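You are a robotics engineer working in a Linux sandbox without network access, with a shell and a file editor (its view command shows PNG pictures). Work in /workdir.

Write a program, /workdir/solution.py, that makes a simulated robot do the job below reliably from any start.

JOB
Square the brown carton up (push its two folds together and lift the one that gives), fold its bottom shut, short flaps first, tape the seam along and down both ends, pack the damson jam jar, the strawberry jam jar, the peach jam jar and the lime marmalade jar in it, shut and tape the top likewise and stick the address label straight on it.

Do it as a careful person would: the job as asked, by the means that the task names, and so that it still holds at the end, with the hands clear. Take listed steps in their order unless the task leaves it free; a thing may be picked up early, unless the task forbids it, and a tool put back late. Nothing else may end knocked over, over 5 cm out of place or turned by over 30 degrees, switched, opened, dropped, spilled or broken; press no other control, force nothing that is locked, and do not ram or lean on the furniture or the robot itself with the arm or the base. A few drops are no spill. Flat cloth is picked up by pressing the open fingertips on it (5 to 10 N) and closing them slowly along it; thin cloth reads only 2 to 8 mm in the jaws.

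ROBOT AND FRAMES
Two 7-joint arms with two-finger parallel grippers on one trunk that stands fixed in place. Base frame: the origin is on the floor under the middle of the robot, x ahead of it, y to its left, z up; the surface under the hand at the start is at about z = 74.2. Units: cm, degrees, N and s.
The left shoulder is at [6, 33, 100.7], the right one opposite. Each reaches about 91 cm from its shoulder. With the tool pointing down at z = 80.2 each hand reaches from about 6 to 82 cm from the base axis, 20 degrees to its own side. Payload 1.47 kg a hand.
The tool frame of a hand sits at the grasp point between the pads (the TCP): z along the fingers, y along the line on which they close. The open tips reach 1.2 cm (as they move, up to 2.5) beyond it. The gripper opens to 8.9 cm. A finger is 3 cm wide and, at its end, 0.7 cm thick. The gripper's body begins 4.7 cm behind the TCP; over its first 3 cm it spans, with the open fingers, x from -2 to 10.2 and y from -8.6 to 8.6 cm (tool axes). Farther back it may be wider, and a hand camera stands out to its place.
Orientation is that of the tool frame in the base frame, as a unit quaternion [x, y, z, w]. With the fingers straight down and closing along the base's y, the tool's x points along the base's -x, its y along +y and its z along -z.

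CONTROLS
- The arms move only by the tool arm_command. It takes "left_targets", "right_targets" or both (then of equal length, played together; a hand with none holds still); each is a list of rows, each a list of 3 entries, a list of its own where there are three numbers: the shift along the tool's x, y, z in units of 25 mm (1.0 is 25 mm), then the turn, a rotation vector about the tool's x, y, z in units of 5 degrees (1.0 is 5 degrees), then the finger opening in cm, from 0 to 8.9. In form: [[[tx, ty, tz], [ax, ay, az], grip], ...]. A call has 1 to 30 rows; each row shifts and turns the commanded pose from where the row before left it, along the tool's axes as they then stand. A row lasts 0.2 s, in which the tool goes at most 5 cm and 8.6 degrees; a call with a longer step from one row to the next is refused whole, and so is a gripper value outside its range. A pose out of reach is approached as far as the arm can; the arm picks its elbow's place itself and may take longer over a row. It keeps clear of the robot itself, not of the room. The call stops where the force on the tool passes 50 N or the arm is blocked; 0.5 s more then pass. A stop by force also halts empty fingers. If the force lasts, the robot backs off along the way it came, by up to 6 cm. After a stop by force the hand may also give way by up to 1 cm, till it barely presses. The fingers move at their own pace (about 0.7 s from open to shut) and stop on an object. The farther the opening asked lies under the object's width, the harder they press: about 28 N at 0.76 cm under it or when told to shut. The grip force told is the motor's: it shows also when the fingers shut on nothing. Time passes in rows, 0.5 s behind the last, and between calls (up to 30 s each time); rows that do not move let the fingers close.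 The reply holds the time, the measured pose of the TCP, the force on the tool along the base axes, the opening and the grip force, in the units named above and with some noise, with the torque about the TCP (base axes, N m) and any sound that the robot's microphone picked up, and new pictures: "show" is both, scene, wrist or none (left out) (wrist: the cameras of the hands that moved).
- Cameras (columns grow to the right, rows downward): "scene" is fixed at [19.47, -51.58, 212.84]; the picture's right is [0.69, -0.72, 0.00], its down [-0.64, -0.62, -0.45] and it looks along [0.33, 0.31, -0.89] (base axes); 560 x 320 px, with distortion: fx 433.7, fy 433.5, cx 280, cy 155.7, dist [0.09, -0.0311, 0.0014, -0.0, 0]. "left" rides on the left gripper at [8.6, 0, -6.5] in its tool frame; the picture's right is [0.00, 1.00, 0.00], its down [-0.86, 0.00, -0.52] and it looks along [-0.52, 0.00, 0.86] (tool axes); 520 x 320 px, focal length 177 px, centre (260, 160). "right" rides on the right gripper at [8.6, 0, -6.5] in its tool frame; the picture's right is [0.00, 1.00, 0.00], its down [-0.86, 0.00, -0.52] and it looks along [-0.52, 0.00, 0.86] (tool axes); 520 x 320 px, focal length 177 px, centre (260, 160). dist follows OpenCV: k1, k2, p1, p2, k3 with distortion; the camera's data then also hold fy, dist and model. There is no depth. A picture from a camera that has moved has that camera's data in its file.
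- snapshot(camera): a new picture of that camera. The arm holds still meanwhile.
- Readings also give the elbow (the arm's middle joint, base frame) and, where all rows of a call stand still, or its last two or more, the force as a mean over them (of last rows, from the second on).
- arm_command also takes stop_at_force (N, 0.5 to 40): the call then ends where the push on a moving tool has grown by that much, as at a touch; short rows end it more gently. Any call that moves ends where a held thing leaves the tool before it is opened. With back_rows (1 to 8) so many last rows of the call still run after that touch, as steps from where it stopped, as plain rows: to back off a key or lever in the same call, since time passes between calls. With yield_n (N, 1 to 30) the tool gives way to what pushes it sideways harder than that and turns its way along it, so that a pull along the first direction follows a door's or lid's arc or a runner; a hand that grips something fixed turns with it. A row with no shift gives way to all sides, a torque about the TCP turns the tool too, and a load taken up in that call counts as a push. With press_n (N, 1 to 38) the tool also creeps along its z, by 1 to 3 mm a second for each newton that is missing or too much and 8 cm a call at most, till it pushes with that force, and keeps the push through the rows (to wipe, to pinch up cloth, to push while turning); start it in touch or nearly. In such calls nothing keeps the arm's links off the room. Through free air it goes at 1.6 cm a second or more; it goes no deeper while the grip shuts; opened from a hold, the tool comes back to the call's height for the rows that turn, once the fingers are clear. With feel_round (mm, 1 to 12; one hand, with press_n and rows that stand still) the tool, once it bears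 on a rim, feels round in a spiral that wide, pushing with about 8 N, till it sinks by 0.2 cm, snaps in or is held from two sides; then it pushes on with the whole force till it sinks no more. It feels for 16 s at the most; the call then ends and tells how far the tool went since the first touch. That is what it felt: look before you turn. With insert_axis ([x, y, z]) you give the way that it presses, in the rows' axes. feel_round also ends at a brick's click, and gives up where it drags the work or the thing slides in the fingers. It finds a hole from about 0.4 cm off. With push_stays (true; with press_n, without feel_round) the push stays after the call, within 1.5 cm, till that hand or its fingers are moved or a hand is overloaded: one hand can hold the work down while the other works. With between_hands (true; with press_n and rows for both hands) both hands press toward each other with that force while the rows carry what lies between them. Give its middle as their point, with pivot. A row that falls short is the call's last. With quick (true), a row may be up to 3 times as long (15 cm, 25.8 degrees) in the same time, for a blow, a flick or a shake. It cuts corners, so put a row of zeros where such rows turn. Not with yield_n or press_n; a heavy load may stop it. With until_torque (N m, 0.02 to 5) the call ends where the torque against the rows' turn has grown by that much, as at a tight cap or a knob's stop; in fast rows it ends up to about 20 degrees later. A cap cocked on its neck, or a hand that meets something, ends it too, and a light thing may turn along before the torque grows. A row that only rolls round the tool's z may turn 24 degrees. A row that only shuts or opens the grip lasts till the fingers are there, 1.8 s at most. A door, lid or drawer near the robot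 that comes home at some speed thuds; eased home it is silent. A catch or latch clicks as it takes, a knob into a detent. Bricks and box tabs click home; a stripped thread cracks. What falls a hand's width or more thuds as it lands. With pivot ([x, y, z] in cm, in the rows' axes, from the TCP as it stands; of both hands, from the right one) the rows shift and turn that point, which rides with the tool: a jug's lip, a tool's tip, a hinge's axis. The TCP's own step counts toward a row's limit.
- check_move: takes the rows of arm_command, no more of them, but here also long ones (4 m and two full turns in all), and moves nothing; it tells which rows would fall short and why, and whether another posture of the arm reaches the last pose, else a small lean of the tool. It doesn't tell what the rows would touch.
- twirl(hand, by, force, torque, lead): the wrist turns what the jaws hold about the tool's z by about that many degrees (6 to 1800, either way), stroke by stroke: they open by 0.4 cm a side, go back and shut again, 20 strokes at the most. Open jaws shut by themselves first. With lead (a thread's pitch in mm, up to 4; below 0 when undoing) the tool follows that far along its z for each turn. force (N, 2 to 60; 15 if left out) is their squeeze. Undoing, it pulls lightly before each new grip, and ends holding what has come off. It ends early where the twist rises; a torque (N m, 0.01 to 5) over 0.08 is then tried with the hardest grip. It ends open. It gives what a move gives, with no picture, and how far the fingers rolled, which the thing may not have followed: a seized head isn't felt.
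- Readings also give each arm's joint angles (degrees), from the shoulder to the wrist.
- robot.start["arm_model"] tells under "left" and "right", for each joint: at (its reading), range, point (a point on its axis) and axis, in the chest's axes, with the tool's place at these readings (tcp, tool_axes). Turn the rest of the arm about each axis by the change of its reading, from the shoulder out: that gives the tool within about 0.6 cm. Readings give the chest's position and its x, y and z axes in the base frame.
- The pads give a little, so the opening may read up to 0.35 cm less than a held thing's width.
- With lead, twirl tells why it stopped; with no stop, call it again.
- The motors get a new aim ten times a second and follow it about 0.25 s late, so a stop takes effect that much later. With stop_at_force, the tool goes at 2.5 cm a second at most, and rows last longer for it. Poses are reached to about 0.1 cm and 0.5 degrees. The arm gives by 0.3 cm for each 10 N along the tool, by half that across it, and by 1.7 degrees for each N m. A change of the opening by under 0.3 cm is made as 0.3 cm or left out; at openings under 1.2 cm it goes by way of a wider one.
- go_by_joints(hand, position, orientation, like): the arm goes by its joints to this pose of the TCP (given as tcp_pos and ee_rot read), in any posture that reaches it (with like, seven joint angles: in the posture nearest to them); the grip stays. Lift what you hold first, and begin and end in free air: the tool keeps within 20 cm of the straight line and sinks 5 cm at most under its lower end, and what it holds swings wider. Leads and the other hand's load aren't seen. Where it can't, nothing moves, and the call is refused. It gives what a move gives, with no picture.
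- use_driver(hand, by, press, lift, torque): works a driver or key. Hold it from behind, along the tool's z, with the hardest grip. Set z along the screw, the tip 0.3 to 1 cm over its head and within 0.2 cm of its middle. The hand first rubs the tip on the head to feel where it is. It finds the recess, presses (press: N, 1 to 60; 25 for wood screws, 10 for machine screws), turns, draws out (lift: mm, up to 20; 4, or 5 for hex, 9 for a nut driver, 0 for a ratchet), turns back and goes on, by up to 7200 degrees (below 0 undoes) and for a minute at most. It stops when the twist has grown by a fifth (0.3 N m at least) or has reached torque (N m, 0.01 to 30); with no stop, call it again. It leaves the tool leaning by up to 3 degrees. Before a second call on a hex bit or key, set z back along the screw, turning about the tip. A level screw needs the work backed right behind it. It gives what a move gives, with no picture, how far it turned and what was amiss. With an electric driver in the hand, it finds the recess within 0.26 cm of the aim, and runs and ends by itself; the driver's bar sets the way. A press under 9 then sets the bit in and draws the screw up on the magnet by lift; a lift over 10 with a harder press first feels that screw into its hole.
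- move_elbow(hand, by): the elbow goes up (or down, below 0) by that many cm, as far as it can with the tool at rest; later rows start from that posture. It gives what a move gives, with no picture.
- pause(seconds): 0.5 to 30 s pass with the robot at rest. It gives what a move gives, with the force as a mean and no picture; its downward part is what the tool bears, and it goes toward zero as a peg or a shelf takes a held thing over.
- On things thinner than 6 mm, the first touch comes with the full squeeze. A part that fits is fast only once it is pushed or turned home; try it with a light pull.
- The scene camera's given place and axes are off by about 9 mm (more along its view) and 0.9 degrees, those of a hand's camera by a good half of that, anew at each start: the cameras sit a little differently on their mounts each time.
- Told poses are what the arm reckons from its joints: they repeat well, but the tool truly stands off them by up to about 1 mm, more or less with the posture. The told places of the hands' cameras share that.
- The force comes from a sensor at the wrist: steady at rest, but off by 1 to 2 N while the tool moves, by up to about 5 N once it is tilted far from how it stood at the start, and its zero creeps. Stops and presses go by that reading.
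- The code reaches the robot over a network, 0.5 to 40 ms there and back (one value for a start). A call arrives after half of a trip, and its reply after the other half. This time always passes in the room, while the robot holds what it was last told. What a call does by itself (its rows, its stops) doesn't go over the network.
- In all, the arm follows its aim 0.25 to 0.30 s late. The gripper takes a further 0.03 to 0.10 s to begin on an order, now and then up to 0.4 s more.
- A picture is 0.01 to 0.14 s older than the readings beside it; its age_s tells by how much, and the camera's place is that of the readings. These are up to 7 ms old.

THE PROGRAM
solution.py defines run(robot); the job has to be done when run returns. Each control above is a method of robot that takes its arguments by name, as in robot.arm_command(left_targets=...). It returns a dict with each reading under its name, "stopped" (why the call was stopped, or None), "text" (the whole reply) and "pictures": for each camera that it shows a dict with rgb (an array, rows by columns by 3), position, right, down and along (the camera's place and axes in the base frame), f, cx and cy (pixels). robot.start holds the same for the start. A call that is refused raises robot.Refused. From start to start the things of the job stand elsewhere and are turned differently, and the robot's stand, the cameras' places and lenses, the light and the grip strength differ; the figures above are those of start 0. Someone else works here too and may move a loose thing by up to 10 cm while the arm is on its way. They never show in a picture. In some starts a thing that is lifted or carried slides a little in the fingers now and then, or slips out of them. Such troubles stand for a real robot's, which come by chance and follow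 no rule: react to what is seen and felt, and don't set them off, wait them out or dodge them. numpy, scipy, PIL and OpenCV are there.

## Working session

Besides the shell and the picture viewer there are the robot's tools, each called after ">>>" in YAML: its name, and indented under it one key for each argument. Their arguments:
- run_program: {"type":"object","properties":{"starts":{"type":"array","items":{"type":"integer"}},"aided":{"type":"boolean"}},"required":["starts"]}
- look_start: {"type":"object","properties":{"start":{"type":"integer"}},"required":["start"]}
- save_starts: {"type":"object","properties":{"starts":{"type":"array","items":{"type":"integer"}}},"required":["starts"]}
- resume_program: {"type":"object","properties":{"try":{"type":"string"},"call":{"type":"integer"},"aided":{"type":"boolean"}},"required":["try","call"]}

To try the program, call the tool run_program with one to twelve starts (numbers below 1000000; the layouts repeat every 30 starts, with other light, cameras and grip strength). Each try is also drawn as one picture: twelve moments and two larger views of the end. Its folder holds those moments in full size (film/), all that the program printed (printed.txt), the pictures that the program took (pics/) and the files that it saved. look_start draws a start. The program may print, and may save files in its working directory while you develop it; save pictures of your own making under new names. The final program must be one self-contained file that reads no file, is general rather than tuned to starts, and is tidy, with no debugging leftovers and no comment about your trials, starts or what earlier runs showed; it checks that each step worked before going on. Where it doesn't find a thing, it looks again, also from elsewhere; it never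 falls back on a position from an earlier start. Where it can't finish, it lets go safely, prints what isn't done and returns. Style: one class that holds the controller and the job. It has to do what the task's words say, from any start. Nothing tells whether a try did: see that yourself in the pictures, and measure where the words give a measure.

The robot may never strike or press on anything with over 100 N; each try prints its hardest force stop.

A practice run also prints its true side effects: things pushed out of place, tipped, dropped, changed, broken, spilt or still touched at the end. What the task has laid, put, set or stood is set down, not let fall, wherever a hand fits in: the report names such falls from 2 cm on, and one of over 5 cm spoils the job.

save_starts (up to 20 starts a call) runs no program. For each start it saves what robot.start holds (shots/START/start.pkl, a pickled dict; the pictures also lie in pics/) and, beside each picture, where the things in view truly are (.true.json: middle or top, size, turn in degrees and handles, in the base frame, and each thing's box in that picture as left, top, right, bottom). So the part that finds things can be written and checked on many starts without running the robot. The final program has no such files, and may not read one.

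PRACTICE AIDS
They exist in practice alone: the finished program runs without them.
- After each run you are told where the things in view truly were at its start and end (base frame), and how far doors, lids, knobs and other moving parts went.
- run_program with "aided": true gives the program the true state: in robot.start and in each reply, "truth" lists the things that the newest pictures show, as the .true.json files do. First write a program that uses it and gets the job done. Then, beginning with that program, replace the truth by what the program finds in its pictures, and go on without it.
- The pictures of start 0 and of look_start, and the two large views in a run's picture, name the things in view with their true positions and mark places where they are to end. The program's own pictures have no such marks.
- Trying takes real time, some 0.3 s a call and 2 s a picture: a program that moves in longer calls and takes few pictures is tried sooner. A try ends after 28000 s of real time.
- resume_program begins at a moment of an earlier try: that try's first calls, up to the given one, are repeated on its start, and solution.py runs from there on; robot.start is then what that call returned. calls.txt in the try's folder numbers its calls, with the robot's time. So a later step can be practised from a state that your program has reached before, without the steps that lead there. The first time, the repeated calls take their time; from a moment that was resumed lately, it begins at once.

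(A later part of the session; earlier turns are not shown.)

>>> run_program:
  starts: [359,360,361,362,363,364,365,366,367,368,369,370]

```text
start 359: the program ran to its end; ended at 1178 s after 623 calls; force stops 0; side effects: none; picture: runs/121_start359/film.png
truly, at the start (base frame, cm): brown carton middle [55.5, -25.9, 74.4], turned -71.0 degrees; damson jam jar middle [49.4, 6.7, 77.1], turned 110.0 degrees; brown carton inside top [51.8, -27.2, 81.5], turned -71.0 degrees; strawberry jam jar middle [42.0, 2.2, 77.1], turned 86.0 degrees; peach jam jar middle [63.7, 17.0, 77.1], turned -143.0 degrees; lime marmalade jar middle [50.9, -1.8, 77.1], turned -91.0 degrees; address label middle [64.7, 4.3, 81.5], turned -82.0 degrees; brown carton left bottom flap middle [47.2, -25.5, 75.0], turned to 0.0 degrees (shut 90.0, open 0.0); brown carton front bottom flap middle [47.8, -28.5, 74.4], turned to 0.0 degrees (shut 90.0, open 0.0); brown carton left wall middle [54.5, -23.0, 75.0], turned to 2.0 degrees (shut 90.0, open 0.0); brown carton left top flap middle [61.9, -20.5, 75.0], turned to 0.0 degrees (shut 90.0, open 0.0); brown carton front top flap middle [63.2, -23.3, 74.4], turned to 0.0 degrees (shut 90.0, open 0.0); brown carton back bottom flap middle [52.3, -41.8, 75.3], turned to 0.0 degrees (shut 90.0, open 0.0); brown carton back wall middle [60.0, -39.1, 75.3], turned to 178.0 degrees (shut 90.0, open 0.0); label feeder middle [67.3, 4.7, 77.7], turned -82.0 degrees; brown carton back top flap middle [67.7, -36.5, 75.3], turned to 0.0 degrees (shut 90.0, open 0.0)
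truly, at the end (base frame, cm): brown carton middle [64.4, -14.4, 78.9], turned -41.0 degrees; address label middle [59.7, -19.7, 83.7], turned -130.0 degrees; brown carton back top flap middle [57.6, -22.8, 83.5], turned to 90.0 degrees (shut 90.0, open 0.0); brown carton back wall middle [55.3, -25.6, 78.9], turned to 91.6 degrees (shut 90.0, open 0.0); brown carton left top flap middle [54.9, -15.6, 83.1], turned to 89.7 degrees (shut 90.0, open 0.0); brown carton front top flap middle [62.0, -17.1, 83.5], turned to 90.0 degrees (shut 90.0, open 0.0); brown carton left wall middle [52.1, -13.4, 78.9], turned to 88.4 degrees (shut 90.0, open 0.0); brown carton right wall middle [67.6, -26.6, 78.9], turned to 88.4 degrees (shut 90.0, open 0.0)
truly, parts that move: brown carton left bottom flap turns from 90 (shut) to 0 (open) degrees: 0 at the start, 0 to 101.4 on the way, 89.7 at the end; brown carton front bottom flap turns from 90 (shut) to 0 (open) degrees: 0 at the start, -0.2 to 90.3 on the way, 90 at the end; brown carton left wall turns from 90 (shut) to 0 (open) degrees: 2 at the start, 2 to 135 on the way, 88.4 at the end; brown carton left top flap turns from 90 (shut) to 0 (open) degrees: 0 at the start, -4.4 to 90 on the way, 89.7 at the end; brown carton front top flap turns from 90 (shut) to 0 (open) degrees: 0 at the start, -62.6 to 90.3 on the way, 90 at the end; brown carton back bottom flap turns from 90 (shut) to 0 (open) degrees: 0 at the start, 0 to 90.3 on the way, 90 at the end; brown carton back wall turns from 90 (shut) to 0 (open) degrees: 178 at the start, 45 to 178 on the way, 91.6 at the end; brown carton back top flap turns from 90 (shut) to 0 (open) degrees: 0 at the start, -60.4 to 90.3 on the way, 90 at the end

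start 360: the program ran to its end; ended at 1092 s after 575 calls; force stops 0; side effects: none; picture: runs/121_start360/film.png
truly, at the start (base frame, cm): brown carton middle [60.0, -11.0, 74.4], turned -90.0 degrees; damson jam jar middle [53.1, 16.0, 77.1], turned -117.0 degrees; brown carton inside top [56.0, -11.0, 81.5], turned -90.0 degrees; strawberry jam jar middle [47.0, 5.7, 77.2], turned 133.0 degrees; peach jam jar middle [49.5, 25.4, 77.1], turned 138.0 degrees; lime marmalade jar middle [63.3, 19.9, 77.1], turned 174.0 degrees; address label middle [71.0, 13.0, 81.5], turned -90.0 degrees; brown carton left bottom flap middle [52.3, -8.0, 75.0], turned to 0.0 degrees (shut 90.0, open 0.0); brown carton front bottom flap middle [51.9, -11.0, 74.4], turned to 0.0 degrees (shut 90.0, open 0.0); brown carton back bottom flap middle [51.9, -25.0, 75.3], turned to 0.0 degrees (shut 90.0, open 0.0); brown carton left wall middle [60.0, -8.0, 75.0], turned to 2.0 degrees (shut 90.0, open 0.0); brown carton back wall middle [60.0, -25.0, 75.3], turned to 178.0 degrees (shut 90.0, open 0.0); brown carton left top flap middle [67.7, -8.0, 75.0], turned to 0.0 degrees (shut 90.0, open 0.0); brown carton front top flap middle [68.1, -11.0, 74.4], turned to 0.0 degrees (shut 90.0, open 0.0); label feeder middle [73.6, 13.0, 77.7], turned -90.0 degrees; brown carton back top flap middle [68.1, -25.0, 75.3], turned to 0.0 degrees (shut 90.0, open 0.0)
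truly, at the end (base frame, cm): brown carton middle [65.1, -11.8, 78.9], turned -39.0 degrees; address label middle [60.5, -17.2, 83.7], turned -128.0 degrees; brown carton back top flap middle [58.6, -20.4, 83.5], turned to 90.0 degrees (shut 90.0, open 0.0); brown carton back wall middle [56.4, -23.2, 78.9], turned to 91.3 degrees (shut 90.0, open 0.0); brown carton right top flap middle [65.9, -21.7, 83.1], turned to 89.7 degrees (shut 90.0, open 0.0); brown carton left top flap middle [55.6, -13.3, 83.1], turned to 89.7 degrees (shut 90.0, open 0.0); brown carton front top flap middle [62.9, -14.6, 83.5], turned to 90.0 degrees (shut 90.0, open 0.0); brown carton left wall middle [52.8, -11.2, 78.9], turned to 88.7 degrees (shut 90.0, open 0.0); red tape gun middle [63.6, -48.4, 76.9], turned 5.0 degrees
truly, parts that move: brown carton left bottom flap turns from 90 (shut) to 0 (open) degrees: 0 at the start, 0 to 102.7 on the way, 89.7 at the end; brown carton front bottom flap turns from 90 (shut) to 0 (open) degrees: 0 at the start, -0.3 to 90.3 on the way, 90 at the end; brown carton back bottom flap turns from 90 (shut) to 0 (open) degrees: 0 at the start, -1.8 to 90.4 on the way, 90 at the end; brown carton left wall turns from 90 (shut) to 0 (open) degrees: 2 at the start, 2 to 135 on the way, 88.7 at the end; brown carton back wall turns from 90 (shut) to 0 (open) degrees: 178 at the start, 45 to 178 on the way, 91.3 at the end; brown carton left top flap turns from 90 (shut) to 0 (open) degrees: 0 at the start, -2.4 to 90 on the way, 89.7 at the end; brown carton front top flap turns from 90 (shut) to 0 (open) degrees: 0 at the start, -62.8 to 90.3 on the way, 90 at the end; brown carton back top flap turns from 90 (shut) to 0 (open) degrees: 0 at the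 start, -61.7 to 90.3 on the way, 90 at the end

start 361: the program ran to its end; ended at 1038 s after 534 calls; force stops 0; side effects: none; picture: runs/121_start361/film.png
truly, at the start (base frame, cm): brown carton middle [55.0, -16.0, 74.4], turned -90.0 degrees; damson jam jar middle [42.0, 15.0, 77.1], turned 100.0 degrees; brown carton inside top [51.0, -16.0, 81.5], turned -90.0 degrees; strawberry jam jar middle [50.8, 21.0, 77.1], turned 45.0 degrees; peach jam jar middle [43.5, 6.2, 77.1], turned -52.0 degrees; lime marmalade jar middle [57.2, 4.9, 77.1], turned -112.0 degrees; address label middle [66.0, 8.0, 81.5], turned -90.0 degrees; brown carton left bottom flap middle [47.3, -13.0, 75.0], turned to 0.0 degrees (shut 90.0, open 0.0); brown carton front bottom flap middle [46.9, -16.0, 74.4], turned to 0.0 degrees (shut 90.0, open 0.0); brown carton left wall middle [55.0, -13.0, 75.0], turned to 2.0 degrees (shut 90.0, open 0.0); brown carton back bottom flap middle [46.9, -30.0, 75.3], turned to 0.0 degrees (shut 90.0, open 0.0); brown carton back wall middle [55.0, -30.0, 75.3], turned to 178.0 degrees (shut 90.0, open 0.0); brown carton left top flap middle [62.7, -13.0, 75.0], turned to 0.0 degrees (shut 90.0, open 0.0); brown carton front top flap middle [63.1, -16.0, 74.4], turned to 0.0 degrees (shut 90.0, open 0.0); brown carton back top flap middle [63.1, -30.0, 75.3], turned to 0.0 degrees (shut 90.0, open 0.0); label feeder middle [68.6, 8.0, 77.7], turned -90.0 degrees
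truly, at the end (base frame, cm): brown carton middle [63.9, -10.9, 78.9], turned -37.0 degrees; address label middle [59.2, -16.7, 83.7], turned -127.0 degrees; brown carton back top flap middle [57.6, -19.7, 83.5], turned to 90.0 degrees (shut 90.0, open 0.0); brown carton back wall middle [55.5, -22.5, 78.9], turned to 90.8 degrees (shut 90.0, open 0.0); brown carton left top flap middle [54.4, -12.7, 83.1], turned to 89.7 degrees (shut 90.0, open 0.0); brown carton front top flap middle [61.8, -13.8, 83.5], turned to 90.0 degrees (shut 90.0, open 0.0); red tape gun middle [58.5, -53.3, 76.9], turned 4.0 degrees; brown carton left wall middle [51.5, -10.6, 78.9], turned to 89.2 degrees (shut 90.0, open 0.0)
truly, parts that move: brown carton left bottom flap turns from 90 (shut) to 0 (open) degrees: 0 at the start, 0 to 102.9 on the way, 89.7 at the end; brown carton front bottom flap turns from 90 (shut) to 0 (open) degrees: 0 at the start, -0.4 to 90.3 on the way, 90 at the end; brown carton left wall turns from 90 (shut) to 0 (open) degrees: 2 at the start, 2 to 135 on the way, 89.2 at the end; brown carton back bottom flap turns from 90 (shut) to 0 (open) degrees: 0 at the start, -0.6 to 90.3 on the way, 90 at the end; brown carton back wall turns from 90 (shut) to 0 (open) degrees: 178 at the start, 45 to 178 on the way, 90.8 at the end; brown carton left top flap turns from 90 (shut) to 0 (open) degrees: 0 at the start, -4.1 to 90 on the way, 89.7 at the end; brown carton front top flap turns from 90 (shut) to 0 (open) degrees: 0 at the start, -62.7 to 90.3 on the way, 90 at the end; brown carton back top flap turns from 90 (shut) to 0 (open) degrees: 0 at the start, -60.2 to 90.3 on the way, 90 at the end

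start 362: the program ran to its end; ended at 1129 s after 584 calls; force stops 0; side effects: none; picture: runs/121_start362/film.png
truly, at the start (base frame, cm): damson jam jar middle [56.5, 10.7, 77.1], turned 14.0 degrees; brown carton inside top [64.8, -12.7, 81.5], turned -97.0 degrees; strawberry jam jar middle [57.6, 2.0, 77.1], turned -173.0 degrees; peach jam jar middle [63.5, 21.4, 77.1], turned 78.0 degrees; lime marmalade jar middle [64.8, 1.8, 77.1], turned 9.0 degrees; address label middle [76.0, 8.0, 81.5], turned -90.0 degrees; brown carton back bottom flap middle [59.1, -26.2, 75.3], turned to 0.0 degrees (shut 90.0, open 0.0); brown carton front bottom flap middle [60.7, -12.3, 74.4], turned to 0.0 degrees (shut 90.0, open 0.0); brown carton left bottom flap middle [61.4, -9.3, 75.0], turned to 0.0 degrees (shut 90.0, open 0.0); brown carton back wall middle [67.1, -27.1, 75.3], turned to 178.0 degrees (shut 90.0, open 0.0); brown carton left wall middle [69.1, -10.2, 75.0], turned to 2.0 degrees (shut 90.0, open 0.0); brown carton left top flap middle [76.8, -11.1, 75.0], turned to 0.0 degrees (shut 90.0, open 0.0); brown carton back top flap middle [75.2, -28.0, 75.3], turned to 0.0 degrees (shut 90.0, open 0.0); brown carton front top flap middle [76.8, -14.1, 74.4], turned to 0.0 degrees (shut 90.0, open 0.0)
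truly, at the end (base frame, cm): brown carton middle [65.8, -17.0, 78.9], turned -43.0 degrees; address label middle [60.5, -21.8, 83.7], turned -133.0 degrees; brown carton back top flap middle [58.4, -24.9, 83.5], turned to 90.0 degrees (shut 90.0, open 0.0); brown carton left top flap middle [56.1, -17.7, 83.1], turned to 89.7 degrees (shut 90.0, open 0.0); brown carton back wall middle [56.0, -27.5, 78.9], turned to 90.4 degrees (shut 90.0, open 0.0); brown carton right top flap middle [65.7, -26.8, 83.1], turned to 89.7 degrees (shut 90.0, open 0.0); brown carton front top flap middle [63.3, -19.6, 83.5], turned to 90.0 degrees (shut 90.0, open 0.0); brown carton left wall middle [53.4, -15.3, 78.9], turned to 89.6 degrees (shut 90.0, open 0.0)
truly, parts that move: brown carton back bottom flap turns from 90 (shut) to 0 (open) degrees: 0 at the start, 0 to 90.3 on the way, 90 at the end; brown carton front bottom flap turns from 90 (shut) to 0 (open) degrees: 0 at the start, -0.3 to 90.3 on the way, 90 at the end; brown carton left bottom flap turns from 90 (shut) to 0 (open) degrees: 0 at the start, 0 to 101.9 on the way, 89.7 at the end; brown carton back wall turns from 90 (shut) to 0 (open) degrees: 178 at the start, 45 to 178 on the way, 90.4 at the end; brown carton left wall turns from 90 (shut) to 0 (open) degrees: 2 at the start, 2 to 135 on the way, 89.6 at the end; brown carton left top flap turns from 90 (shut) to 0 (open) degrees: 0 at the start, -2.7 to 90 on the way, 89.7 at the end; brown carton back top flap turns from 90 (shut) to 0 (open) degrees: 0 at the start, -61.5 to 90.3 on the way, 90 at the end; brown carton front top flap turns from 90 (shut) to 0 (open) degrees: 0 at the start, -62.8 to 90.3 on the way, 90 at the end

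start 363: the program ran to its end; ended at 326 s after 193 calls; force stops 0; side effects: none; picture: runs/121_start363/film.png
truly, at the start (base frame, cm): brown carton middle [65.1, -14.5, 74.4], turned -72.0 degrees; damson jam jar middle [44.9, 10.2, 77.1], turned -85.0 degrees; brown carton inside top [61.3, -15.7, 81.5], turned -72.0 degrees; strawberry jam jar middle [56.1, 5.8, 77.1], turned 152.0 degrees; peach jam jar middle [57.3, 18.6, 77.1], turned 33.0 degrees; lime marmalade jar middle [47.4, 21.1, 77.1], turned 178.0 degrees; address label middle [68.4, 7.0, 81.5], turned -92.0 degrees; brown carton left bottom flap middle [56.8, -14.0, 75.0], turned to 0.0 degrees (shut 90.0, open 0.0); brown carton front bottom flap middle [57.4, -17.0, 74.4], turned to 0.0 degrees (shut 90.0, open 0.0); brown carton left wall middle [64.2, -11.7, 75.0], turned to 2.0 degrees (shut 90.0, open 0.0)
truly, at the end (base frame, cm): brown carton middle [57.2, -25.8, 85.8], turned -40.0 degrees; damson jam jar middle [44.9, 10.2, 77.1], turned -85.0 degrees; brown carton inside top [61.8, -20.3, 89.8], turned -40.0 degrees; strawberry jam jar middle [56.1, 5.8, 77.1], turned 152.0 degrees; peach jam jar middle [57.3, 18.6, 77.1], turned 33.0 degrees; lime marmalade jar middle [47.4, 21.1, 77.1], turned 178.0 degrees; address label middle [68.4, 7.0, 81.5], turned -92.0 degrees; brown carton front bottom flap middle [59.0, -23.6, 92.6], turned to 52.2 degrees (shut 90.0, open 0.0); brown carton left bottom flap middle [56.8, -16.1, 90.2], turned to 87.5 degrees (shut 90.0, open 0.0); brown carton right bottom flap middle [67.0, -24.5, 90.2], turned to 87.5 degrees (shut 90.0, open 0.0); brown carton back bottom flap middle [64.7, -17.0, 92.6], turned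 to 52.3 degrees (shut 90.0, open 0.0); brown carton left wall middle [54.1, -13.8, 85.8], turned to 89.1 degrees (shut 90.0, open 0.0); brown carton right wall middle [69.7, -26.9, 85.8], turned to 89.1 degrees (shut 90.0, open 0.0); brown carton front top flap middle [57.3, -25.7, 77.7], turned to 1.5 degrees (shut 90.0, open 0.0); brown carton back wall middle [66.5, -14.9, 85.8], turned to 90.9 degrees (shut 90.0, open 0.0); brown carton left top flap middle [54.1, -13.8, 78.1], turned to 0.0 degrees (shut 90.0, open 0.0)
truly, parts that move: brown carton left bottom flap turns from 90 (shut) to 0 (open) degrees: 0 at the start, 0 to 102.4 on the way, 87.5 at the end; brown carton front bottom flap turns from 90 (shut) to 0 (open) degrees: 0 at the start, -0.6 to 90.3 on the way, 52.2 at the end; brown carton left wall turns from 90 (shut) to 0 (open) degrees: 2 at the start, 2 to 134.9 on the way, 89.1 at the end; brown carton back bottom flap turns from 90 (shut) to 0 (open) degrees: 0 at the start, -0.4 to 90.3 on the way, 52.3 at the end; brown carton back wall turns from 90 (shut) to 0 (open) degrees: 178 at the start, 45.1 to 178 on the way, 90.9 at the end; brown carton left top flap turns from 90 (shut) to 0 (open) degrees: 0 at the start, 0 to 0 on the way, 0 at the end; brown carton front top flap turns from 90 (shut) to 0 (open) degrees: 0 at the start, -0.1 to 2.2 on the way, 1.5 at the end; brown carton back top flap turns from 90 (shut) to 0 (open) degrees: 0 at the start, -0.1 to 1.7 on the way, 1.1 at the end
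Stopped because the tape gun is not to be seen. Not done: shutting and taping its bottom, turning it over, opening it wide, packing the damson jam jar, packing the strawberry jam jar, packing the peach jam jar, packing the lime marmalade jar, shutting and taping its top, sticking the label on.

start 364: the program ran to its end; ended at 1086 s after 566 calls; force stops 0; side effects: none; picture: runs/121_start364/film.png
truly, at the start (base frame, cm): brown carton middle [65.1, -14.0, 74.4], turned -75.0 degrees; damson jam jar middle [53.7, 23.4, 77.1], turned 154.0 degrees; brown carton inside top [61.3, -15.1, 81.5], turned -75.0 degrees; strawberry jam jar middle [52.5, 13.9, 77.1], turned -89.0 degrees; peach jam jar middle [61.1, 10.5, 77.1], turned 37.0 degrees; lime marmalade jar middle [66.8, 24.0, 77.1], turned 21.0 degrees; address label middle [71.0, 13.0, 81.5], turned -90.0 degrees; brown carton left bottom flap middle [56.8, -13.1, 75.0], turned to 0.0 degrees (shut 90.0, open 0.0); brown carton front bottom flap middle [57.2, -16.1, 74.4], turned to 0.0 degrees (shut 90.0, open 0.0); brown carton left wall middle [64.3, -11.1, 75.0], turned to 2.0 degrees (shut 90.0, open 0.0); brown carton back bottom flap middle [60.9, -29.6, 75.3], turned to 0.0 degrees (shut 90.0, open 0.0); label feeder middle [73.6, 13.0, 77.7], turned -90.0 degrees; brown carton back wall middle [68.7, -27.5, 75.3], turned to 178.0 degrees (shut 90.0, open 0.0); brown carton left top flap middle [71.8, -9.1, 75.0], turned to 0.0 degrees (shut 90.0, open 0.0); brown carton front top flap middle [72.9, -11.9, 74.4], turned to 0.0 degrees (shut 90.0, open 0.0)
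truly, at the end (base frame, cm): brown carton middle [65.6, -12.2, 78.9], turned -38.0 degrees; address label middle [61.2, -17.6, 83.7], turned -128.0 degrees; brown carton back top flap middle [59.1, -20.8, 83.5], turned to 90.0 degrees (shut 90.0, open 0.0); brown carton back wall middle [56.9, -23.6, 78.9], turned to 91.1 degrees (shut 90.0, open 0.0); brown carton left top flap middle [56.1, -13.8, 83.1], turned to 89.7 degrees (shut 90.0, open 0.0); brown carton right top flap middle [66.4, -22.1, 83.1], turned to 89.7 degrees (shut 90.0, open 0.0); brown carton front top flap middle [63.4, -15.0, 83.5], turned to 90.1 degrees (shut 90.0, open 0.0); brown carton left wall middle [53.3, -11.6, 78.9], turned to 88.9 degrees (shut 90.0, open 0.0); brown carton right wall middle [69.2, -24.2, 78.9], turned to 88.9 degrees (shut 90.0, open 0.0)
truly, parts that move: brown carton left bottom flap turns from 90 (shut) to 0 (open) degrees: 0 at the start, 0 to 99.6 on the way, 89.7 at the end; brown carton front bottom flap turns from 90 (shut) to 0 (open) degrees: 0 at the start, -0.4 to 90.3 on the way, 90 at the end; brown carton left wall turns from 90 (shut) to 0 (open) degrees: 2 at the start, 2 to 134.6 on the way, 88.9 at the end; brown carton back bottom flap turns from 90 (shut) to 0 (open) degrees: 0 at the start, 0 to 90.4 on the way, 90 at the end; brown carton back wall turns from 90 (shut) to 0 (open) degrees: 178 at the start, 45.4 to 178 on the way, 91.1 at the end; brown carton left top flap turns from 90 (shut) to 0 (open) degrees: 0 at the start, -3.7 to 90 on the way, 89.7 at the end; brown carton front top flap turns from 90 (shut) to 0 (open) degrees: 0 at the start, -62.7 to 90.3 on the way, 90.1 at the end; brown carton back top flap turns from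 90 (shut) to 0 (open) degrees: 0 at the start, -60.8 to 90.3 on the way, 90 at the end

start 365: the program ran to its end; ended at 1056 s after 557 calls; force stops 0; side effects: none; picture: runs/121_start365/film.png
truly, at the start (base frame, cm): brown carton middle [53.8, -22.1, 74.4], turned -109.0 degrees; damson jam jar middle [48.6, 3.6, 77.1], turned 7.0 degrees; brown carton inside top [50.1, -20.8, 81.5], turned -109.0 degrees; strawberry jam jar middle [41.1, -1.0, 77.1], turned 173.0 degrees; peach jam jar middle [56.1, 2.2, 77.1], turned 96.0 degrees; lime marmalade jar middle [47.7, 16.9, 77.1], turned 26.0 degrees; address label middle [66.0, 3.0, 81.5], turned -90.0 degrees; brown carton left wall middle [54.8, -19.3, 75.0], turned to 2.0 degrees (shut 90.0, open 0.0); brown carton left bottom flap middle [47.5, -16.8, 75.0], turned to 0.0 degrees (shut 90.0, open 0.0); brown carton front bottom flap middle [46.2, -19.5, 74.4], turned to 0.0 degrees (shut 90.0, open 0.0); brown carton left top flap middle [62.2, -21.8, 75.0], turned to 0.0 degrees (shut 90.0, open 0.0); brown carton front top flap middle [61.5, -24.8, 74.4], turned to 0.0 degrees (shut 90.0, open 0.0); brown carton back wall middle [49.3, -35.4, 75.3], turned to 178.0 degrees (shut 90.0, open 0.0); brown carton back bottom flap middle [41.6, -32.7, 75.3], turned to 0.0 degrees (shut 90.0, open 0.0); brown carton back top flap middle [56.9, -38.0, 75.3], turned to 0.0 degrees (shut 90.0, open 0.0); label feeder middle [68.6, 3.0, 77.7], turned -90.0 degrees
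truly, at the end (base frame, cm): brown carton middle [64.4, -16.3, 78.9], turned -41.0 degrees; address label middle [59.8, -21.4, 83.7], turned -130.0 degrees; brown carton back top flap middle [57.6, -24.7, 83.5], turned to 90.0 degrees (shut 90.0, open 0.0); brown carton left top flap middle [54.8, -17.5, 83.1], turned to 89.7 degrees (shut 90.0, open 0.0); brown carton back wall middle [55.2, -27.4, 78.9], turned to 91.1 degrees (shut 90.0, open 0.0); brown carton front top flap middle [62.1, -19.0, 83.5], turned to 90.0 degrees (shut 90.0, open 0.0); brown carton left wall middle [52.1, -15.2, 78.9], turned to 88.9 degrees (shut 90.0, open 0.0)
truly, parts that move: brown carton left wall turns from 90 (shut) to 0 (open) degrees: 2 at the start, 2 to 135 on the way, 88.9 at the end; brown carton left bottom flap turns from 90 (shut) to 0 (open) degrees: 0 at the start, 0 to 102 on the way, 89.7 at the end; brown carton front bottom flap turns from 90 (shut) to 0 (open) degrees: 0 at the start, -0.3 to 90.3 on the way, 90 at the end; brown carton left top flap turns from 90 (shut) to 0 (open) degrees: 0 at the start, -3 to 90 on the way, 89.7 at the end; brown carton front top flap turns from 90 (shut) to 0 (open) degrees: 0 at the start, -62.9 to 90.3 on the way, 90 at the end; brown carton back wall turns from 90 (shut) to 0 (open) degrees: 178 at the start, 45 to 178 on the way, 91.1 at the end; brown carton back bottom flap turns from 90 (shut) to 0 (open) degrees: 0 at the start, 0 to 90.3 on the way, 90 at the end; brown carton back top flap turns from 90 (shut) to 0 (open) degrees: 0 at the start, -61.3 to 90.3 on the way, 90 at the end

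start 366: the program ran to its end; ended at 1102 s after 572 calls; force stops 0; side effects: none; picture: runs/121_start366/film.png
truly, at the start (base frame, cm): damson jam jar middle [49.4, 29.7, 77.1], turned -132.0 degrees; brown carton inside top [56.0, -6.0, 81.5], turned -90.0 degrees; strawberry jam jar middle [58.9, 31.1, 77.1], turned -117.0 degrees; peach jam jar middle [49.3, 10.7, 77.2], turned 39.0 degrees; lime marmalade jar middle [59.0, 13.5, 77.1], turned -90.0 degrees; address label middle [71.0, 18.0, 81.5], turned -90.0 degrees; brown carton left bottom flap middle [52.3, -3.0, 75.0], turned to 0.0 degrees (shut 90.0, open 0.0); brown carton front bottom flap middle [51.9, -6.0, 74.4], turned to 0.0 degrees (shut 90.0, open 0.0); brown carton left wall middle [60.0, -3.0, 75.0], turned to 2.0 degrees (shut 90.0, open 0.0); brown carton back bottom flap middle [51.9, -20.0, 75.3], turned to 0.0 degrees (shut 90.0, open 0.0); brown carton back wall middle [60.0, -20.0, 75.3], turned to 178.0 degrees (shut 90.0, open 0.0); brown carton left top flap middle [67.7, -3.0, 75.0], turned to 0.0 degrees (shut 90.0, open 0.0); brown carton front top flap middle [68.1, -6.0, 74.4], turned to 0.0 degrees (shut 90.0, open 0.0); brown carton back top flap middle [68.1, -20.0, 75.3], turned to 0.0 degrees (shut 90.0, open 0.0)
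truly, at the end (base frame, cm): brown carton middle [64.0, -9.8, 78.9], turned -37.0 degrees; address label middle [59.2, -15.6, 83.7], turned -127.0 degrees; brown carton back top flap middle [57.7, -18.5, 83.5], turned to 90.0 degrees (shut 90.0, open 0.0); brown carton back wall middle [55.5, -21.3, 78.9], turned to 90.8 degrees (shut 90.0, open 0.0); brown carton right top flap middle [65.0, -19.6, 83.1], turned to 89.7 degrees (shut 90.0, open 0.0); brown carton left top flap middle [54.5, -11.5, 83.1], turned to 89.7 degrees (shut 90.0, open 0.0); brown carton front top flap middle [61.9, -12.6, 83.5], turned to 90.0 degrees (shut 90.0, open 0.0); red tape gun middle [64.4, -43.2, 76.9], turned 4.0 degrees; brown carton left wall middle [51.7, -9.4, 78.9], turned to 89.2 degrees (shut 90.0, open 0.0)
truly, parts that move: brown carton left bottom flap turns from 90 (shut) to 0 (open) degrees: 0 at the start, 0 to 102.3 on the way, 89.7 at the end; brown carton front bottom flap turns from 90 (shut) to 0 (open) degrees: 0 at the start, 0 to 90.3 on the way, 90 at the end; brown carton left wall turns from 90 (shut) to 0 (open) degrees: 2 at the start, 2 to 135 on the way, 89.2 at the end; brown carton back bottom flap turns from 90 (shut) to 0 (open) degrees: 0 at the start, 0 to 90.3 on the way, 90 at the end; brown carton back wall turns from 90 (shut) to 0 (open) degrees: 178 at the start, 45 to 178 on the way, 90.8 at the end; brown carton left top flap turns from 90 (shut) to 0 (open) degrees: 0 at the start, -2.8 to 90 on the way, 89.7 at the end; brown carton front top flap turns from 90 (shut) to 0 (open) degrees: 0 at the start, -62.4 to 90.3 on the way, 90 at the end; brown carton back top flap turns from 90 (shut) to 0 (open) degrees: 0 at the start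, -60.6 to 90.3 on the way, 90 at the end

start 367: the program ran to its end; ended at 1108 s after 578 calls; force stops 0; side effects: none; picture: runs/121_start367/film.png
truly, at the start (base frame, cm): damson jam jar middle [64.0, 18.1, 77.1], turned -179.0 degrees; brown carton inside top [66.9, -14.3, 81.5], turned -107.0 degrees; strawberry jam jar middle [57.2, 6.8, 77.1], turned 48.0 degrees; peach jam jar middle [67.0, 11.0, 77.1], turned 84.0 degrees; lime marmalade jar middle [67.4, 3.1, 77.1], turned 130.0 degrees; address label middle [76.0, 8.0, 81.5], turned -90.0 degrees; brown carton back bottom flap middle [58.8, -26.4, 75.3], turned to 0.0 degrees (shut 90.0, open 0.0); brown carton right bottom flap middle [58.3, -29.4, 74.6], turned to -0.0 degrees (shut 90.0, open 0.0); brown carton front bottom flap middle [62.9, -13.1, 74.4], turned to 0.0 degrees (shut 90.0, open 0.0); brown carton left bottom flap middle [64.2, -10.3, 75.0], turned to 0.0 degrees (shut 90.0, open 0.0); brown carton back wall middle [66.6, -28.8, 75.3], turned to 178.0 degrees (shut 90.0, open 0.0)
truly, at the end (base frame, cm): brown carton middle [65.1, -14.3, 78.9], turned -42.0 degrees; address label middle [60.2, -19.7, 83.7], turned -131.0 degrees; brown carton back top flap middle [58.0, -22.4, 83.5], turned to 90.0 degrees (shut 90.0, open 0.0); brown carton back wall middle [55.6, -25.1, 78.9], turned to 90.2 degrees (shut 90.0, open 0.0); brown carton right top flap middle [65.3, -24.1, 83.1], turned to 89.7 degrees (shut 90.0, open 0.0); brown carton left top flap middle [55.4, -15.3, 83.1], turned to 89.7 degrees (shut 90.0, open 0.0); brown carton front top flap middle [62.8, -17.0, 83.5], turned to 90.0 degrees (shut 90.0, open 0.0); brown carton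 left wall middle [52.8, -12.9, 78.9], turned to 89.8 degrees (shut 90.0, open 0.0)
truly, parts that move: brown carton back bottom flap turns from 90 (shut) to 0 (open) degrees: 0 at the start, -0.2 to 90.3 on the way, 90 at the end; brown carton right bottom flap turns from 90 (shut) to 0 (open) degrees: -0 at the start, -0 to 107.8 on the way, 89.7 at the end; brown carton front bottom flap turns from 90 (shut) to 0 (open) degrees: 0 at the start, -0.4 to 90.3 on the way, 90 at the end; brown carton left bottom flap turns from 90 (shut) to 0 (open) degrees: 0 at the start, 0 to 99.3 on the way, 89.7 at the end; brown carton back wall turns from 90 (shut) to 0 (open) degrees: 178 at the start, 45 to 178 on the way, 90.2 at the end; brown carton left wall turns from 90 (shut) to 0 (open) degrees: 2 at the start, 2 to 135 on the way, 89.8 at the end; brown carton back top flap turns from 90 (shut) to 0 (open) degrees: 0 at the start, -60.2 to 90.3 on the way, 90 at the end; brown carton left top flap turns from 90 (shut) to 0 (open) degrees: 0 at the start, -4 to 90 on the way, 89.7 at the end

start 368: the program ran to its end; ended at 1132 s after 593 calls; force stops 0; side effects: none; picture: runs/121_start368/film.png
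truly, at the start (base frame, cm): brown carton middle [59.7, -20.6, 74.4], turned -71.0 degrees; damson jam jar middle [48.3, 15.8, 77.1], turned 20.0 degrees; brown carton inside top [55.9, -21.9, 81.5], turned -71.0 degrees; strawberry jam jar middle [52.7, 3.6, 77.1], turned 143.0 degrees; peach jam jar middle [73.2, 13.3, 77.1], turned -105.0 degrees; lime marmalade jar middle [58.5, 16.5, 77.1], turned 144.0 degrees; address label middle [69.2, 2.4, 81.5], turned -89.0 degrees; brown carton left bottom flap middle [51.4, -20.3, 75.0], turned to 0.0 degrees (shut 90.0, open 0.0); brown carton front bottom flap middle [52.0, -23.2, 74.4], turned to 0.0 degrees (shut 90.0, open 0.0); brown carton left wall middle [58.7, -17.7, 75.0], turned to 2.0 degrees (shut 90.0, open 0.0); brown carton left top flap middle [66.0, -15.2, 75.0], turned to 0.0 degrees (shut 90.0, open 0.0); brown carton front top flap middle [67.4, -17.9, 74.4], turned to 0.0 degrees (shut 90.0, open 0.0); brown carton back bottom flap middle [56.5, -36.5, 75.3], turned to 0.0 degrees (shut 90.0, open 0.0); brown carton back wall middle [64.2, -33.8, 75.3], turned to 178.0 degrees (shut 90.0, open 0.0); label feeder middle [71.8, 2.5, 77.7], turned -89.0 degrees; brown carton back top flap middle [71.9, -31.2, 75.3], turned to 0.0 degrees (shut 90.0, open 0.0)
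truly, at the end (base frame, cm): brown carton middle [66.3, -15.2, 78.9], turned -43.0 degrees; address label middle [61.3, -20.5, 83.7], turned -132.0 degrees; brown carton back top flap middle [59.2, -23.3, 83.5], turned to 90.0 degrees (shut 90.0, open 0.0); brown carton back wall middle [56.8, -25.9, 78.9], turned to 91.2 degrees (shut 90.0, open 0.0); brown carton left top flap middle [56.7, -16.0, 83.1], turned to 89.7 degrees (shut 90.0, open 0.0); brown carton right top flap middle [66.4, -25.1, 83.1], turned to 89.7 degrees (shut 90.0, open 0.0); brown carton front top flap middle [63.9, -17.8, 83.5], turned to 90.0 degrees (shut 90.0, open 0.0); brown carton left wall middle [54.1, -13.7, 78.9], turned to 88.8 degrees (shut 90.0, open 0.0); brown carton right wall middle [69.1, -27.4, 78.9], turned to 88.8 degrees (shut 90.0, open 0.0)
truly, parts that move: brown carton left bottom flap turns from 90 (shut) to 0 (open) degrees: 0 at the start, 0 to 104.2 on the way, 89.7 at the end; brown carton front bottom flap turns from 90 (shut) to 0 (open) degrees: 0 at the start, -0.3 to 90.3 on the way, 90 at the end; brown carton left wall turns from 90 (shut) to 0 (open) degrees: 2 at the start, 2 to 135 on the way, 88.8 at the end; brown carton left top flap turns from 90 (shut) to 0 (open) degrees: 0 at the start, -2.8 to 90 on the way, 89.7 at the end; brown carton front top flap turns from 90 (shut) to 0 (open) degrees: 0 at the start, -62.8 to 90.3 on the way, 90 at the end; brown carton back bottom flap turns from 90 (shut) to 0 (open) degrees: 0 at the start, 0 to 90.3 on the way, 90 at the end; brown carton back wall turns from 90 (shut) to 0 (open) degrees: 178 at the start, 45 to 178 on the way, 91.2 at the end; brown carton back top flap turns from 90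 (shut) to 0 (open) degrees: 0 at the start, -59.8 to 90.3 on the way, 90 at the end

start 369: the program ran to its end; ended at 1029 s after 543 calls; force stops 0; side effects: none; picture: runs/121_start369/film.png
truly, at the start (base frame, cm): brown carton middle [65.7, -24.8, 74.4], turned -92.0 degrees; damson jam jar middle [48.5, 8.6, 77.1], turned -107.0 degrees; brown carton inside top [61.7, -24.7, 81.5], turned -92.0 degrees; strawberry jam jar middle [53.1, -3.3, 77.1], turned 172.0 degrees; peach jam jar middle [57.6, 11.0, 77.1], turned 164.0 degrees; lime marmalade jar middle [62.4, 0.1, 77.1], turned -134.0 degrees; address label middle [71.0, -2.0, 81.5], turned -90.0 degrees; brown carton back bottom flap middle [57.1, -38.6, 75.3], turned to 0.0 degrees (shut 90.0, open 0.0); brown carton front bottom flap middle [57.6, -24.6, 74.4], turned to 0.0 degrees (shut 90.0, open 0.0); brown carton left bottom flap middle [58.0, -21.6, 75.0], turned to 0.0 degrees (shut 90.0, open 0.0); brown carton back wall middle [65.3, -38.8, 75.3], turned to 178.0 degrees (shut 90.0, open 0.0); brown carton left wall middle [65.8, -21.8, 75.0], turned to 2.0 degrees (shut 90.0, open 0.0); label feeder middle [73.6, -2.0, 77.7], turned -90.0 degrees; brown carton back top flap middle [73.4, -39.0, 75.3], turned to 0.0 degrees (shut 90.0, open 0.0); brown carton left top flap middle [73.5, -22.0, 75.0], turned to 0.0 degrees (shut 90.0, open 0.0); brown carton front top flap middle [73.8, -25.1, 74.4], turned to 0.0 degrees (shut 90.0, open 0.0)
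truly, at the end (base frame, cm): brown carton middle [65.7, -21.3, 78.9], turned -46.0 degrees; address label middle [60.4, -26.4, 83.7], turned -136.0 degrees; brown carton back top flap middle [58.1, -29.0, 83.5], turned to 90.0 degrees (shut 90.0, open 0.0); brown carton left top flap middle [56.1, -21.5, 83.1], turned to 89.7 degrees (shut 90.0, open 0.0); brown carton back wall middle [55.5, -31.4, 78.9], turned to 91.3 degrees (shut 90.0, open 0.0); brown carton right top flap middle [65.1, -31.2, 83.1], turned to 89.7 degrees (shut 90.0, open 0.0); brown carton front top flap middle [63.1, -23.8, 83.5], turned to 90.0 degrees (shut 90.0, open 0.0); brown carton left wall middle [53.6, -19.0, 78.9], turned to 88.7 degrees (shut 90.0, open 0.0); brown carton right wall middle [67.6, -33.7, 78.9], turned to 88.7 degrees (shut 90.0, open 0.0)
truly, parts that move: brown carton back bottom flap turns from 90 (shut) to 0 (open) degrees: 0 at the start, -0.3 to 90.3 on the way, 90 at the end; brown carton front bottom flap turns from 90 (shut) to 0 (open) degrees: 0 at the start, 0 to 90.3 on the way, 90 at the end; brown carton left bottom flap turns from 90 (shut) to 0 (open) degrees: 0 at the start, 0 to 103.1 on the way, 89.7 at the end; brown carton back wall turns from 90 (shut) to 0 (open) degrees: 178 at the start, 45.3 to 178 on the way, 91.3 at the end; brown carton left wall turns from 90 (shut) to 0 (open) degrees: 2 at the start, 2 to 134.7 on the way, 88.7 at the end; brown carton back top flap turns from 90 (shut) to 0 (open) degrees: 0 at the start, -59.9 to 90.3 on the way, 90 at the end; brown carton left top flap turns from 90 (shut) to 0 (open) degrees: 0 at the start, -1.6 to 90 on the way, 89.7 at the end; brown carton front top flap turns from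 90 (shut) to 0 (open) degrees: 0 at the start, -62.4 to 90.3 on the way, 90 at the end

start 370: the program ran to its end; ended at 1137 s after 583 calls; force stops 0; side effects: none; picture: runs/121_start370/film.png
truly, at the start (base frame, cm): damson jam jar middle [54.2, 20.0, 77.1], turned -176.0 degrees; brown carton inside top [62.5, -4.3, 81.5], turned -79.0 degrees; strawberry jam jar middle [63.7, 22.5, 77.1], turned 74.0 degrees; peach jam jar middle [63.7, 14.3, 77.1], turned -64.0 degrees; lime marmalade jar middle [71.6, 29.2, 77.1], turned -92.0 degrees; address label middle [74.9, 17.6, 81.5], turned -87.0 degrees; brown carton back bottom flap middle [61.0, -18.8, 75.3], turned to 0.0 degrees (shut 90.0, open 0.0); brown carton front bottom flap middle [58.4, -5.1, 74.4], turned to 0.0 degrees (shut 90.0, open 0.0); brown carton left bottom flap middle [58.3, -2.0, 75.0], turned to 0.0 degrees (shut 90.0, open 0.0); brown carton back wall middle [69.0, -17.3, 75.3], turned to 178.0 degrees (shut 90.0, open 0.0); brown carton left wall middle [65.9, -0.6, 75.0], turned to 2.0 degrees (shut 90.0, open 0.0); brown carton back top flap middle [77.0, -15.8, 75.3], turned to 0.0 degrees (shut 90.0, open 0.0); brown carton left top flap middle [73.5, 0.8, 75.0], turned to 0.0 degrees (shut 90.0, open 0.0); brown carton front top flap middle [74.4, -2.1, 74.4], turned to 0.0 degrees (shut 90.0, open 0.0)
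truly, at the end (base frame, cm): brown carton middle [65.2, -11.2, 78.9], turned -38.0 degrees; address label middle [60.8, -17.0, 83.7], turned -127.0 degrees; brown carton back top flap middle [58.7, -19.8, 83.5], turned to 90.0 degrees (shut 90.0, open 0.0); brown carton back wall middle [56.5, -22.6, 78.9], turned to 90.5 degrees (shut 90.0, open 0.0); brown carton left top flap middle [55.6, -12.8, 83.1], turned to 89.7 degrees (shut 90.0, open 0.0); brown carton front top flap middle [63.0, -14.0, 83.5], turned to 90.0 degrees (shut 90.0, open 0.0); brown carton left wall middle [52.8, -10.7, 78.9], turned to 89.5 degrees (shut 90.0, open 0.0)
truly, parts that move: brown carton back bottom flap turns from 90 (shut) to 0 (open) degrees: 0 at the start, -1.8 to 90.3 on the way, 90 at the end; brown carton front bottom flap turns from 90 (shut) to 0 (open) degrees: 0 at the start, -0.2 to 90.3 on the way, 90 at the end; brown carton left bottom flap turns from 90 (shut) to 0 (open) degrees: 0 at the start, 0 to 103 on the way, 89.7 at the end; brown carton back wall turns from 90 (shut) to 0 (open) degrees: 178 at the start, 45.4 to 178 on the way, 90.5 at the end; brown carton left wall turns from 90 (shut) to 0 (open) degrees: 2 at the start, 2 to 134.6 on the way, 89.5 at the end; brown carton back top flap turns from 90 (shut) to 0 (open) degrees: 0 at the start, -61 to 90.3 on the way, 90 at the end; brown carton left top flap turns from 90 (shut) to 0 (open) degrees: 0 at the start, -1.1 to 90 on the way, 89.7 at the end; brown carton front top flap turns from 90 (shut) to 0 (open) degrees: 0 at the start, -62.6 to 90.3 on the way, 90 at the end
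```

```bash
cd /workdir && ls runs/121_start363 runs/121_start363/pics && tail -30 runs/121_start363/calls.txt | cut -c1-200 && sed -n 1,140p dev/p4_tape.py
```

```text
runs/121_start363:
calls.txt
film
film.png
pics
printed.txt
solution.py

runs/121_start363/pics:
000_left.json
000_left.png
000_right.json
000_right.png
000_scene.json
000_scene.png
005_right.json
005_right.png
009_left.json
009_left.png
010_right.json
010_right.png
016_left.json
016_left.png
017_right.json
017_right.png
024_left.json
024_left.png
025_right.json
025_right.png
033_right.json
033_right.png
040_right.json
040_right.png
063_right.json
063_right.png
087_right.json
087_right.png
096_right.json
096_right.png
105_right.json
105_right.png
110_left.json
110_left.png
140_right.json
140_right.png
145_right.json
145_right.png
149_right.json
149_right.png
154_right.json
154_right.png
159_right.json
159_right.png
170_right.json
170_right.png
172_right.json
172_right.png
174_right.json
174_right.png
176_right.json
176_right.png
178_right.json
178_right.png
185_right.json
185_right.png
187_right.json
187_right.png
189_right.json
189_right.png
191_right.json
191_right.png
193_right.json
193_right.png
199_right.json
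199_right.png
201_right.json
201_right.png
203_right.json
203_right.png
206_right.json
206_right.png
208_right.json
208_right.png
214_right.json
214_right.png
216_right.json
216_right.png
218_right.json
218_right.png
220_right.json
220_right.png
222_right.json
222_right.png
164 301.9 s arm_command
165 303.8 s go_by_joints
166 305.6 s arm_command
167 305.6 s snapshot
168 306.4 s arm_command
169 306.4 s snapshot
170 307.6 s arm_command
171 307.6 s snapshot
172 308.8 s arm_command
173 308.8 s snapshot
174 310.7 s arm_command
175 310.7 s snapshot
176 311.5 s arm_command
177 312.2 s go_by_joints
178 313.0 s arm_command
179 314.7 s go_by_joints
180 316.4 s arm_command
181 316.4 s snapshot
182 317.2 s arm_command
183 317.2 s snapshot
184 318.4 s arm_command
185 318.4 s snapshot
186 319.7 s arm_command
187 319.7 s snapshot
188 321.7 s arm_command
189 321.7 s snapshot
190 322.5 s arm_command
191 323.2 s go_by_joints
192 323.9 s arm_command
193 325.7 s go_by_joints
    # ---------------------------------------------------------------- taping

    def holding_gun(self, s, h, tilt):
        """The right hand's pose with the roller at s along the seam, h above the lid, and the handle tilted ahead."""
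        axes = tool_axes(self.v, sin(tilt) * self.u - cos(tilt) * Z) @ self.gun_axes.T
        return self.at(s, 0, LID + h) - axes @ self.roller, axes, 0.0

    def on_gun(self, lift, opening, lean=None):
        middle, yaw = self.gun
        axes = turned(Z, yaw) @ DOWN @ turned(Y, self.gun_lean if lean is None else lean)
        return middle + turned(Z, yaw) @ GUN_GRIP + lift * Z, axes, opening

    def over_gun(self):
        """The gun hanging nose down above its place."""
        return self.on_gun(22, 0)[0] - 2 * X, leaning(-X, 10, X), 0.0

    def take_gun(self):
        """Grip the gun by its handle and lift it. Where it has fallen close to something, the hand stands steeper."""
        def spare(lean):
            return min(self.room_for(self.on_gun(0, 6.5, lean), 'tape gun'),
                       reach_left_over('right', self.on_gun(8, 6.5, lean)), 1.5)

        self.gun_lean = max((GUN_LEAN, 28, 14, 0), key=spare)
        self.go('right', self.over_gun(), ELBOW_FOR_TAPING)
        for _ in range(4):
            self.move(right=self.on_gun(8, 6.5))
            before, self.gun = self.gun, self.fit_gun(self.view('right')) or self.gun
            if np.linalg.norm(self.gun[0] - before[0]) < 1.5:
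                break
        self.move(right=self.on_gun(4.5, 6.5))
        self.need(self.move(right=self.on_gun(0, 6.5), stop_at_force=12), 'the fingers came down on the tape gun')
        self.mark('at gun')
        self.need(1.7 < self.grip('right', 0) < 2.8, 'the fingers missed the handle of the tape gun')
        self.held, self.gun_home = ('right', 'tape gun'), self.gun_home or self.gun
        self.move(right=[self.on_gun(5, 0), self.over_gun()])
        self.mark('gun level')

    def gun_aside(self):
        return self.holding_gun(ROLLER_AT_WALL + 8, 12, 35)

    def set_elbow_for_pass(self):
        """Swing the right elbow to the middle of the places from which the pass ends with the joints within range."""
        def ends_well(angles):
            elbow, forearm, bend, wrist = self.angles_after('right', angles, way)[3:]
            return elbow < 162 and 25 < forearm < 75 and bend > -80 and 80 < wrist < 150

        way = self.path({'right': [self.holding_gun(*station) for station in GUN_WAY]}, 3, 6, 1, False)['right']
        now = np.array(self.reading['right_joint angles'])
        good = list(filter(ends_well, (self.angles_after('right', now + [turn, 0, -turn, 0, turn, 0, 0], way[:1] * 3)
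                                       for turn in range(-18, 61, 6))))
        self.mark('elbow', now, [angles[2] for angles in good])
        with contextlib.suppress(Refusal):
            self.go_by_joints('right', way[0], good[len(good) // 2] if good else now)

    def bring_gun(self):
        """Get the gun, well held, to the carton's right end."""
        self.put_gun_back()
        self.find_carton(beside_left=True)
        self.rest('right')
        self.find_gun()
        self.take_gun()
        self.need(self.find_gun_in_hand(), 'the tape gun hangs askew in the fingers')
        self.move(right=[self.gun_aside(), self.holding_gun(*GUN_WAY[0])], turn=6)
        self.set_elbow_for_pass()
        self.need(self.find_gun_in_hand(), 'the tape gun hangs askew in the fingers')

    def put_gun_down(self):
        self.gun = self.gun_home
        self.move(right=self.over_gun(), turn=6)
        self.move(right=[self.on_gun(7, 0), self.on_gun(2.5, 0)])
        self.held = None
        self.move(right=self.on_gun(0, 0), step=0.7, hold=2)
        self.mark('gun down')
        self.grip('right', 6.5)
        self.move(right=[self.on_gun(7, 6.5), self.over_gun()[:2]])
        self.rest('right')

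    def put_gun_back(self):
        """Lay the gun where it was taken from, and see that it lies there."""
        for _ in range(3 if self.gun_home else 0):
            if self.held:
                self.put_gun_down()
            self.find_gun()
            if np.linalg.norm(self.gun[0] - self.gun_home[0]) < 2 and cos(self.gun[1] - self.gun_home[1]) > cos(12):
                self.gun_home = None
                return
            self.take_gun()
        self.need(not self.gun_home, 'the tape gun would not stay in its place')

    def roller_place(self):
        position, axes = self.pose('right')
        place = position + axes @ self.roller - self.at(0, 0, LID)
        return np.array([place @ self.u, place[2]])

    def roll_to(self, place, tilt, side, force, free):
        """Roll the gun to a place (s, h), pressed on card that faces at the angle `side` from u.

        Gives the card's push on the roller, along u and upward.
        """
        face = cos(side) * self.u + sin(side) * Z
        pose = self.holding_gun(*place, tilt)
        across = np.cross(self.v, pose[1] @ self.roller)
        give = ARM_GIVE * face + WRIST_GIVE * across * (across @ face)
        self.move(right=moved(pose, -force * give), step=0.5, turn=3, hold=1, on=True, must=False)
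        push = self.force('right') - free
        self.mark('roll %.1f %.1f %d %d' % (*place, tilt, side) + ' f=%.1f,%.1f' % (push @ self.u, push[2]))
        return np.array([push @ self.u, push[2]])

    def roll_along(self, side, stations, force, free):
        """Roll over a flat face of the carton through stations (s or h, tilt). Tells whether the roller bears on it."""
        face, asked = np.array([cos(side), sin(side)]), force
        for station, tilt in stations:
            for _ in range(4):
                place = np.where(abs(face) > 0.5, self.roller_place(), station)
                push = self.roll_to(place, tilt, side, asked, free) @ face
                if (place - self.roller_place()) @ face < 0.15:
                    asked = np.clip(asked + 0.6 * (force - push), force, 1.6 * force)
                if push > 0.65 * force:
                    break
        return push > 0.4 * force

    def roll_round(self, corner, first, tilts, free):
        """Roll round the edge where the roller's ways along two faces meet, from the face at the angle `first`.

        The push is light and the way widens when it grows, or the roller would lodge in the step under the lid.
        """
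        centre, radius = corner - EDGE_RADIUS * np.sign(corner), EDGE_RADIUS
        for side, tilt in zip(np.linspace(first, first + 90, 6), np.linspace(*tilts, 6)):
            for _ in range(5):
                push = np.linalg.norm(self.roll_to(centre + radius * heading(side)[:2], tilt, side, 3, free))
                if push < 6:
                    break
                radius += 0.2

    def anchor(self):
        """Press the lid with the left fingertips beside the gun's way, as near the carton's middle as they reach."""
        u, v = self.u, self.v
        axes = tool_axes(0.73 * u - 0.46 * v - 0.5 * Z, v + 0.55 * Z)
        poses = [by_tips(self.at(s, 5.8, LID + 0.9), axes) for s in range(0, -7, -1)]
        pose = next((pose for pose in poses if reach_left_over('left', pose) > 7), poses[-1])
```

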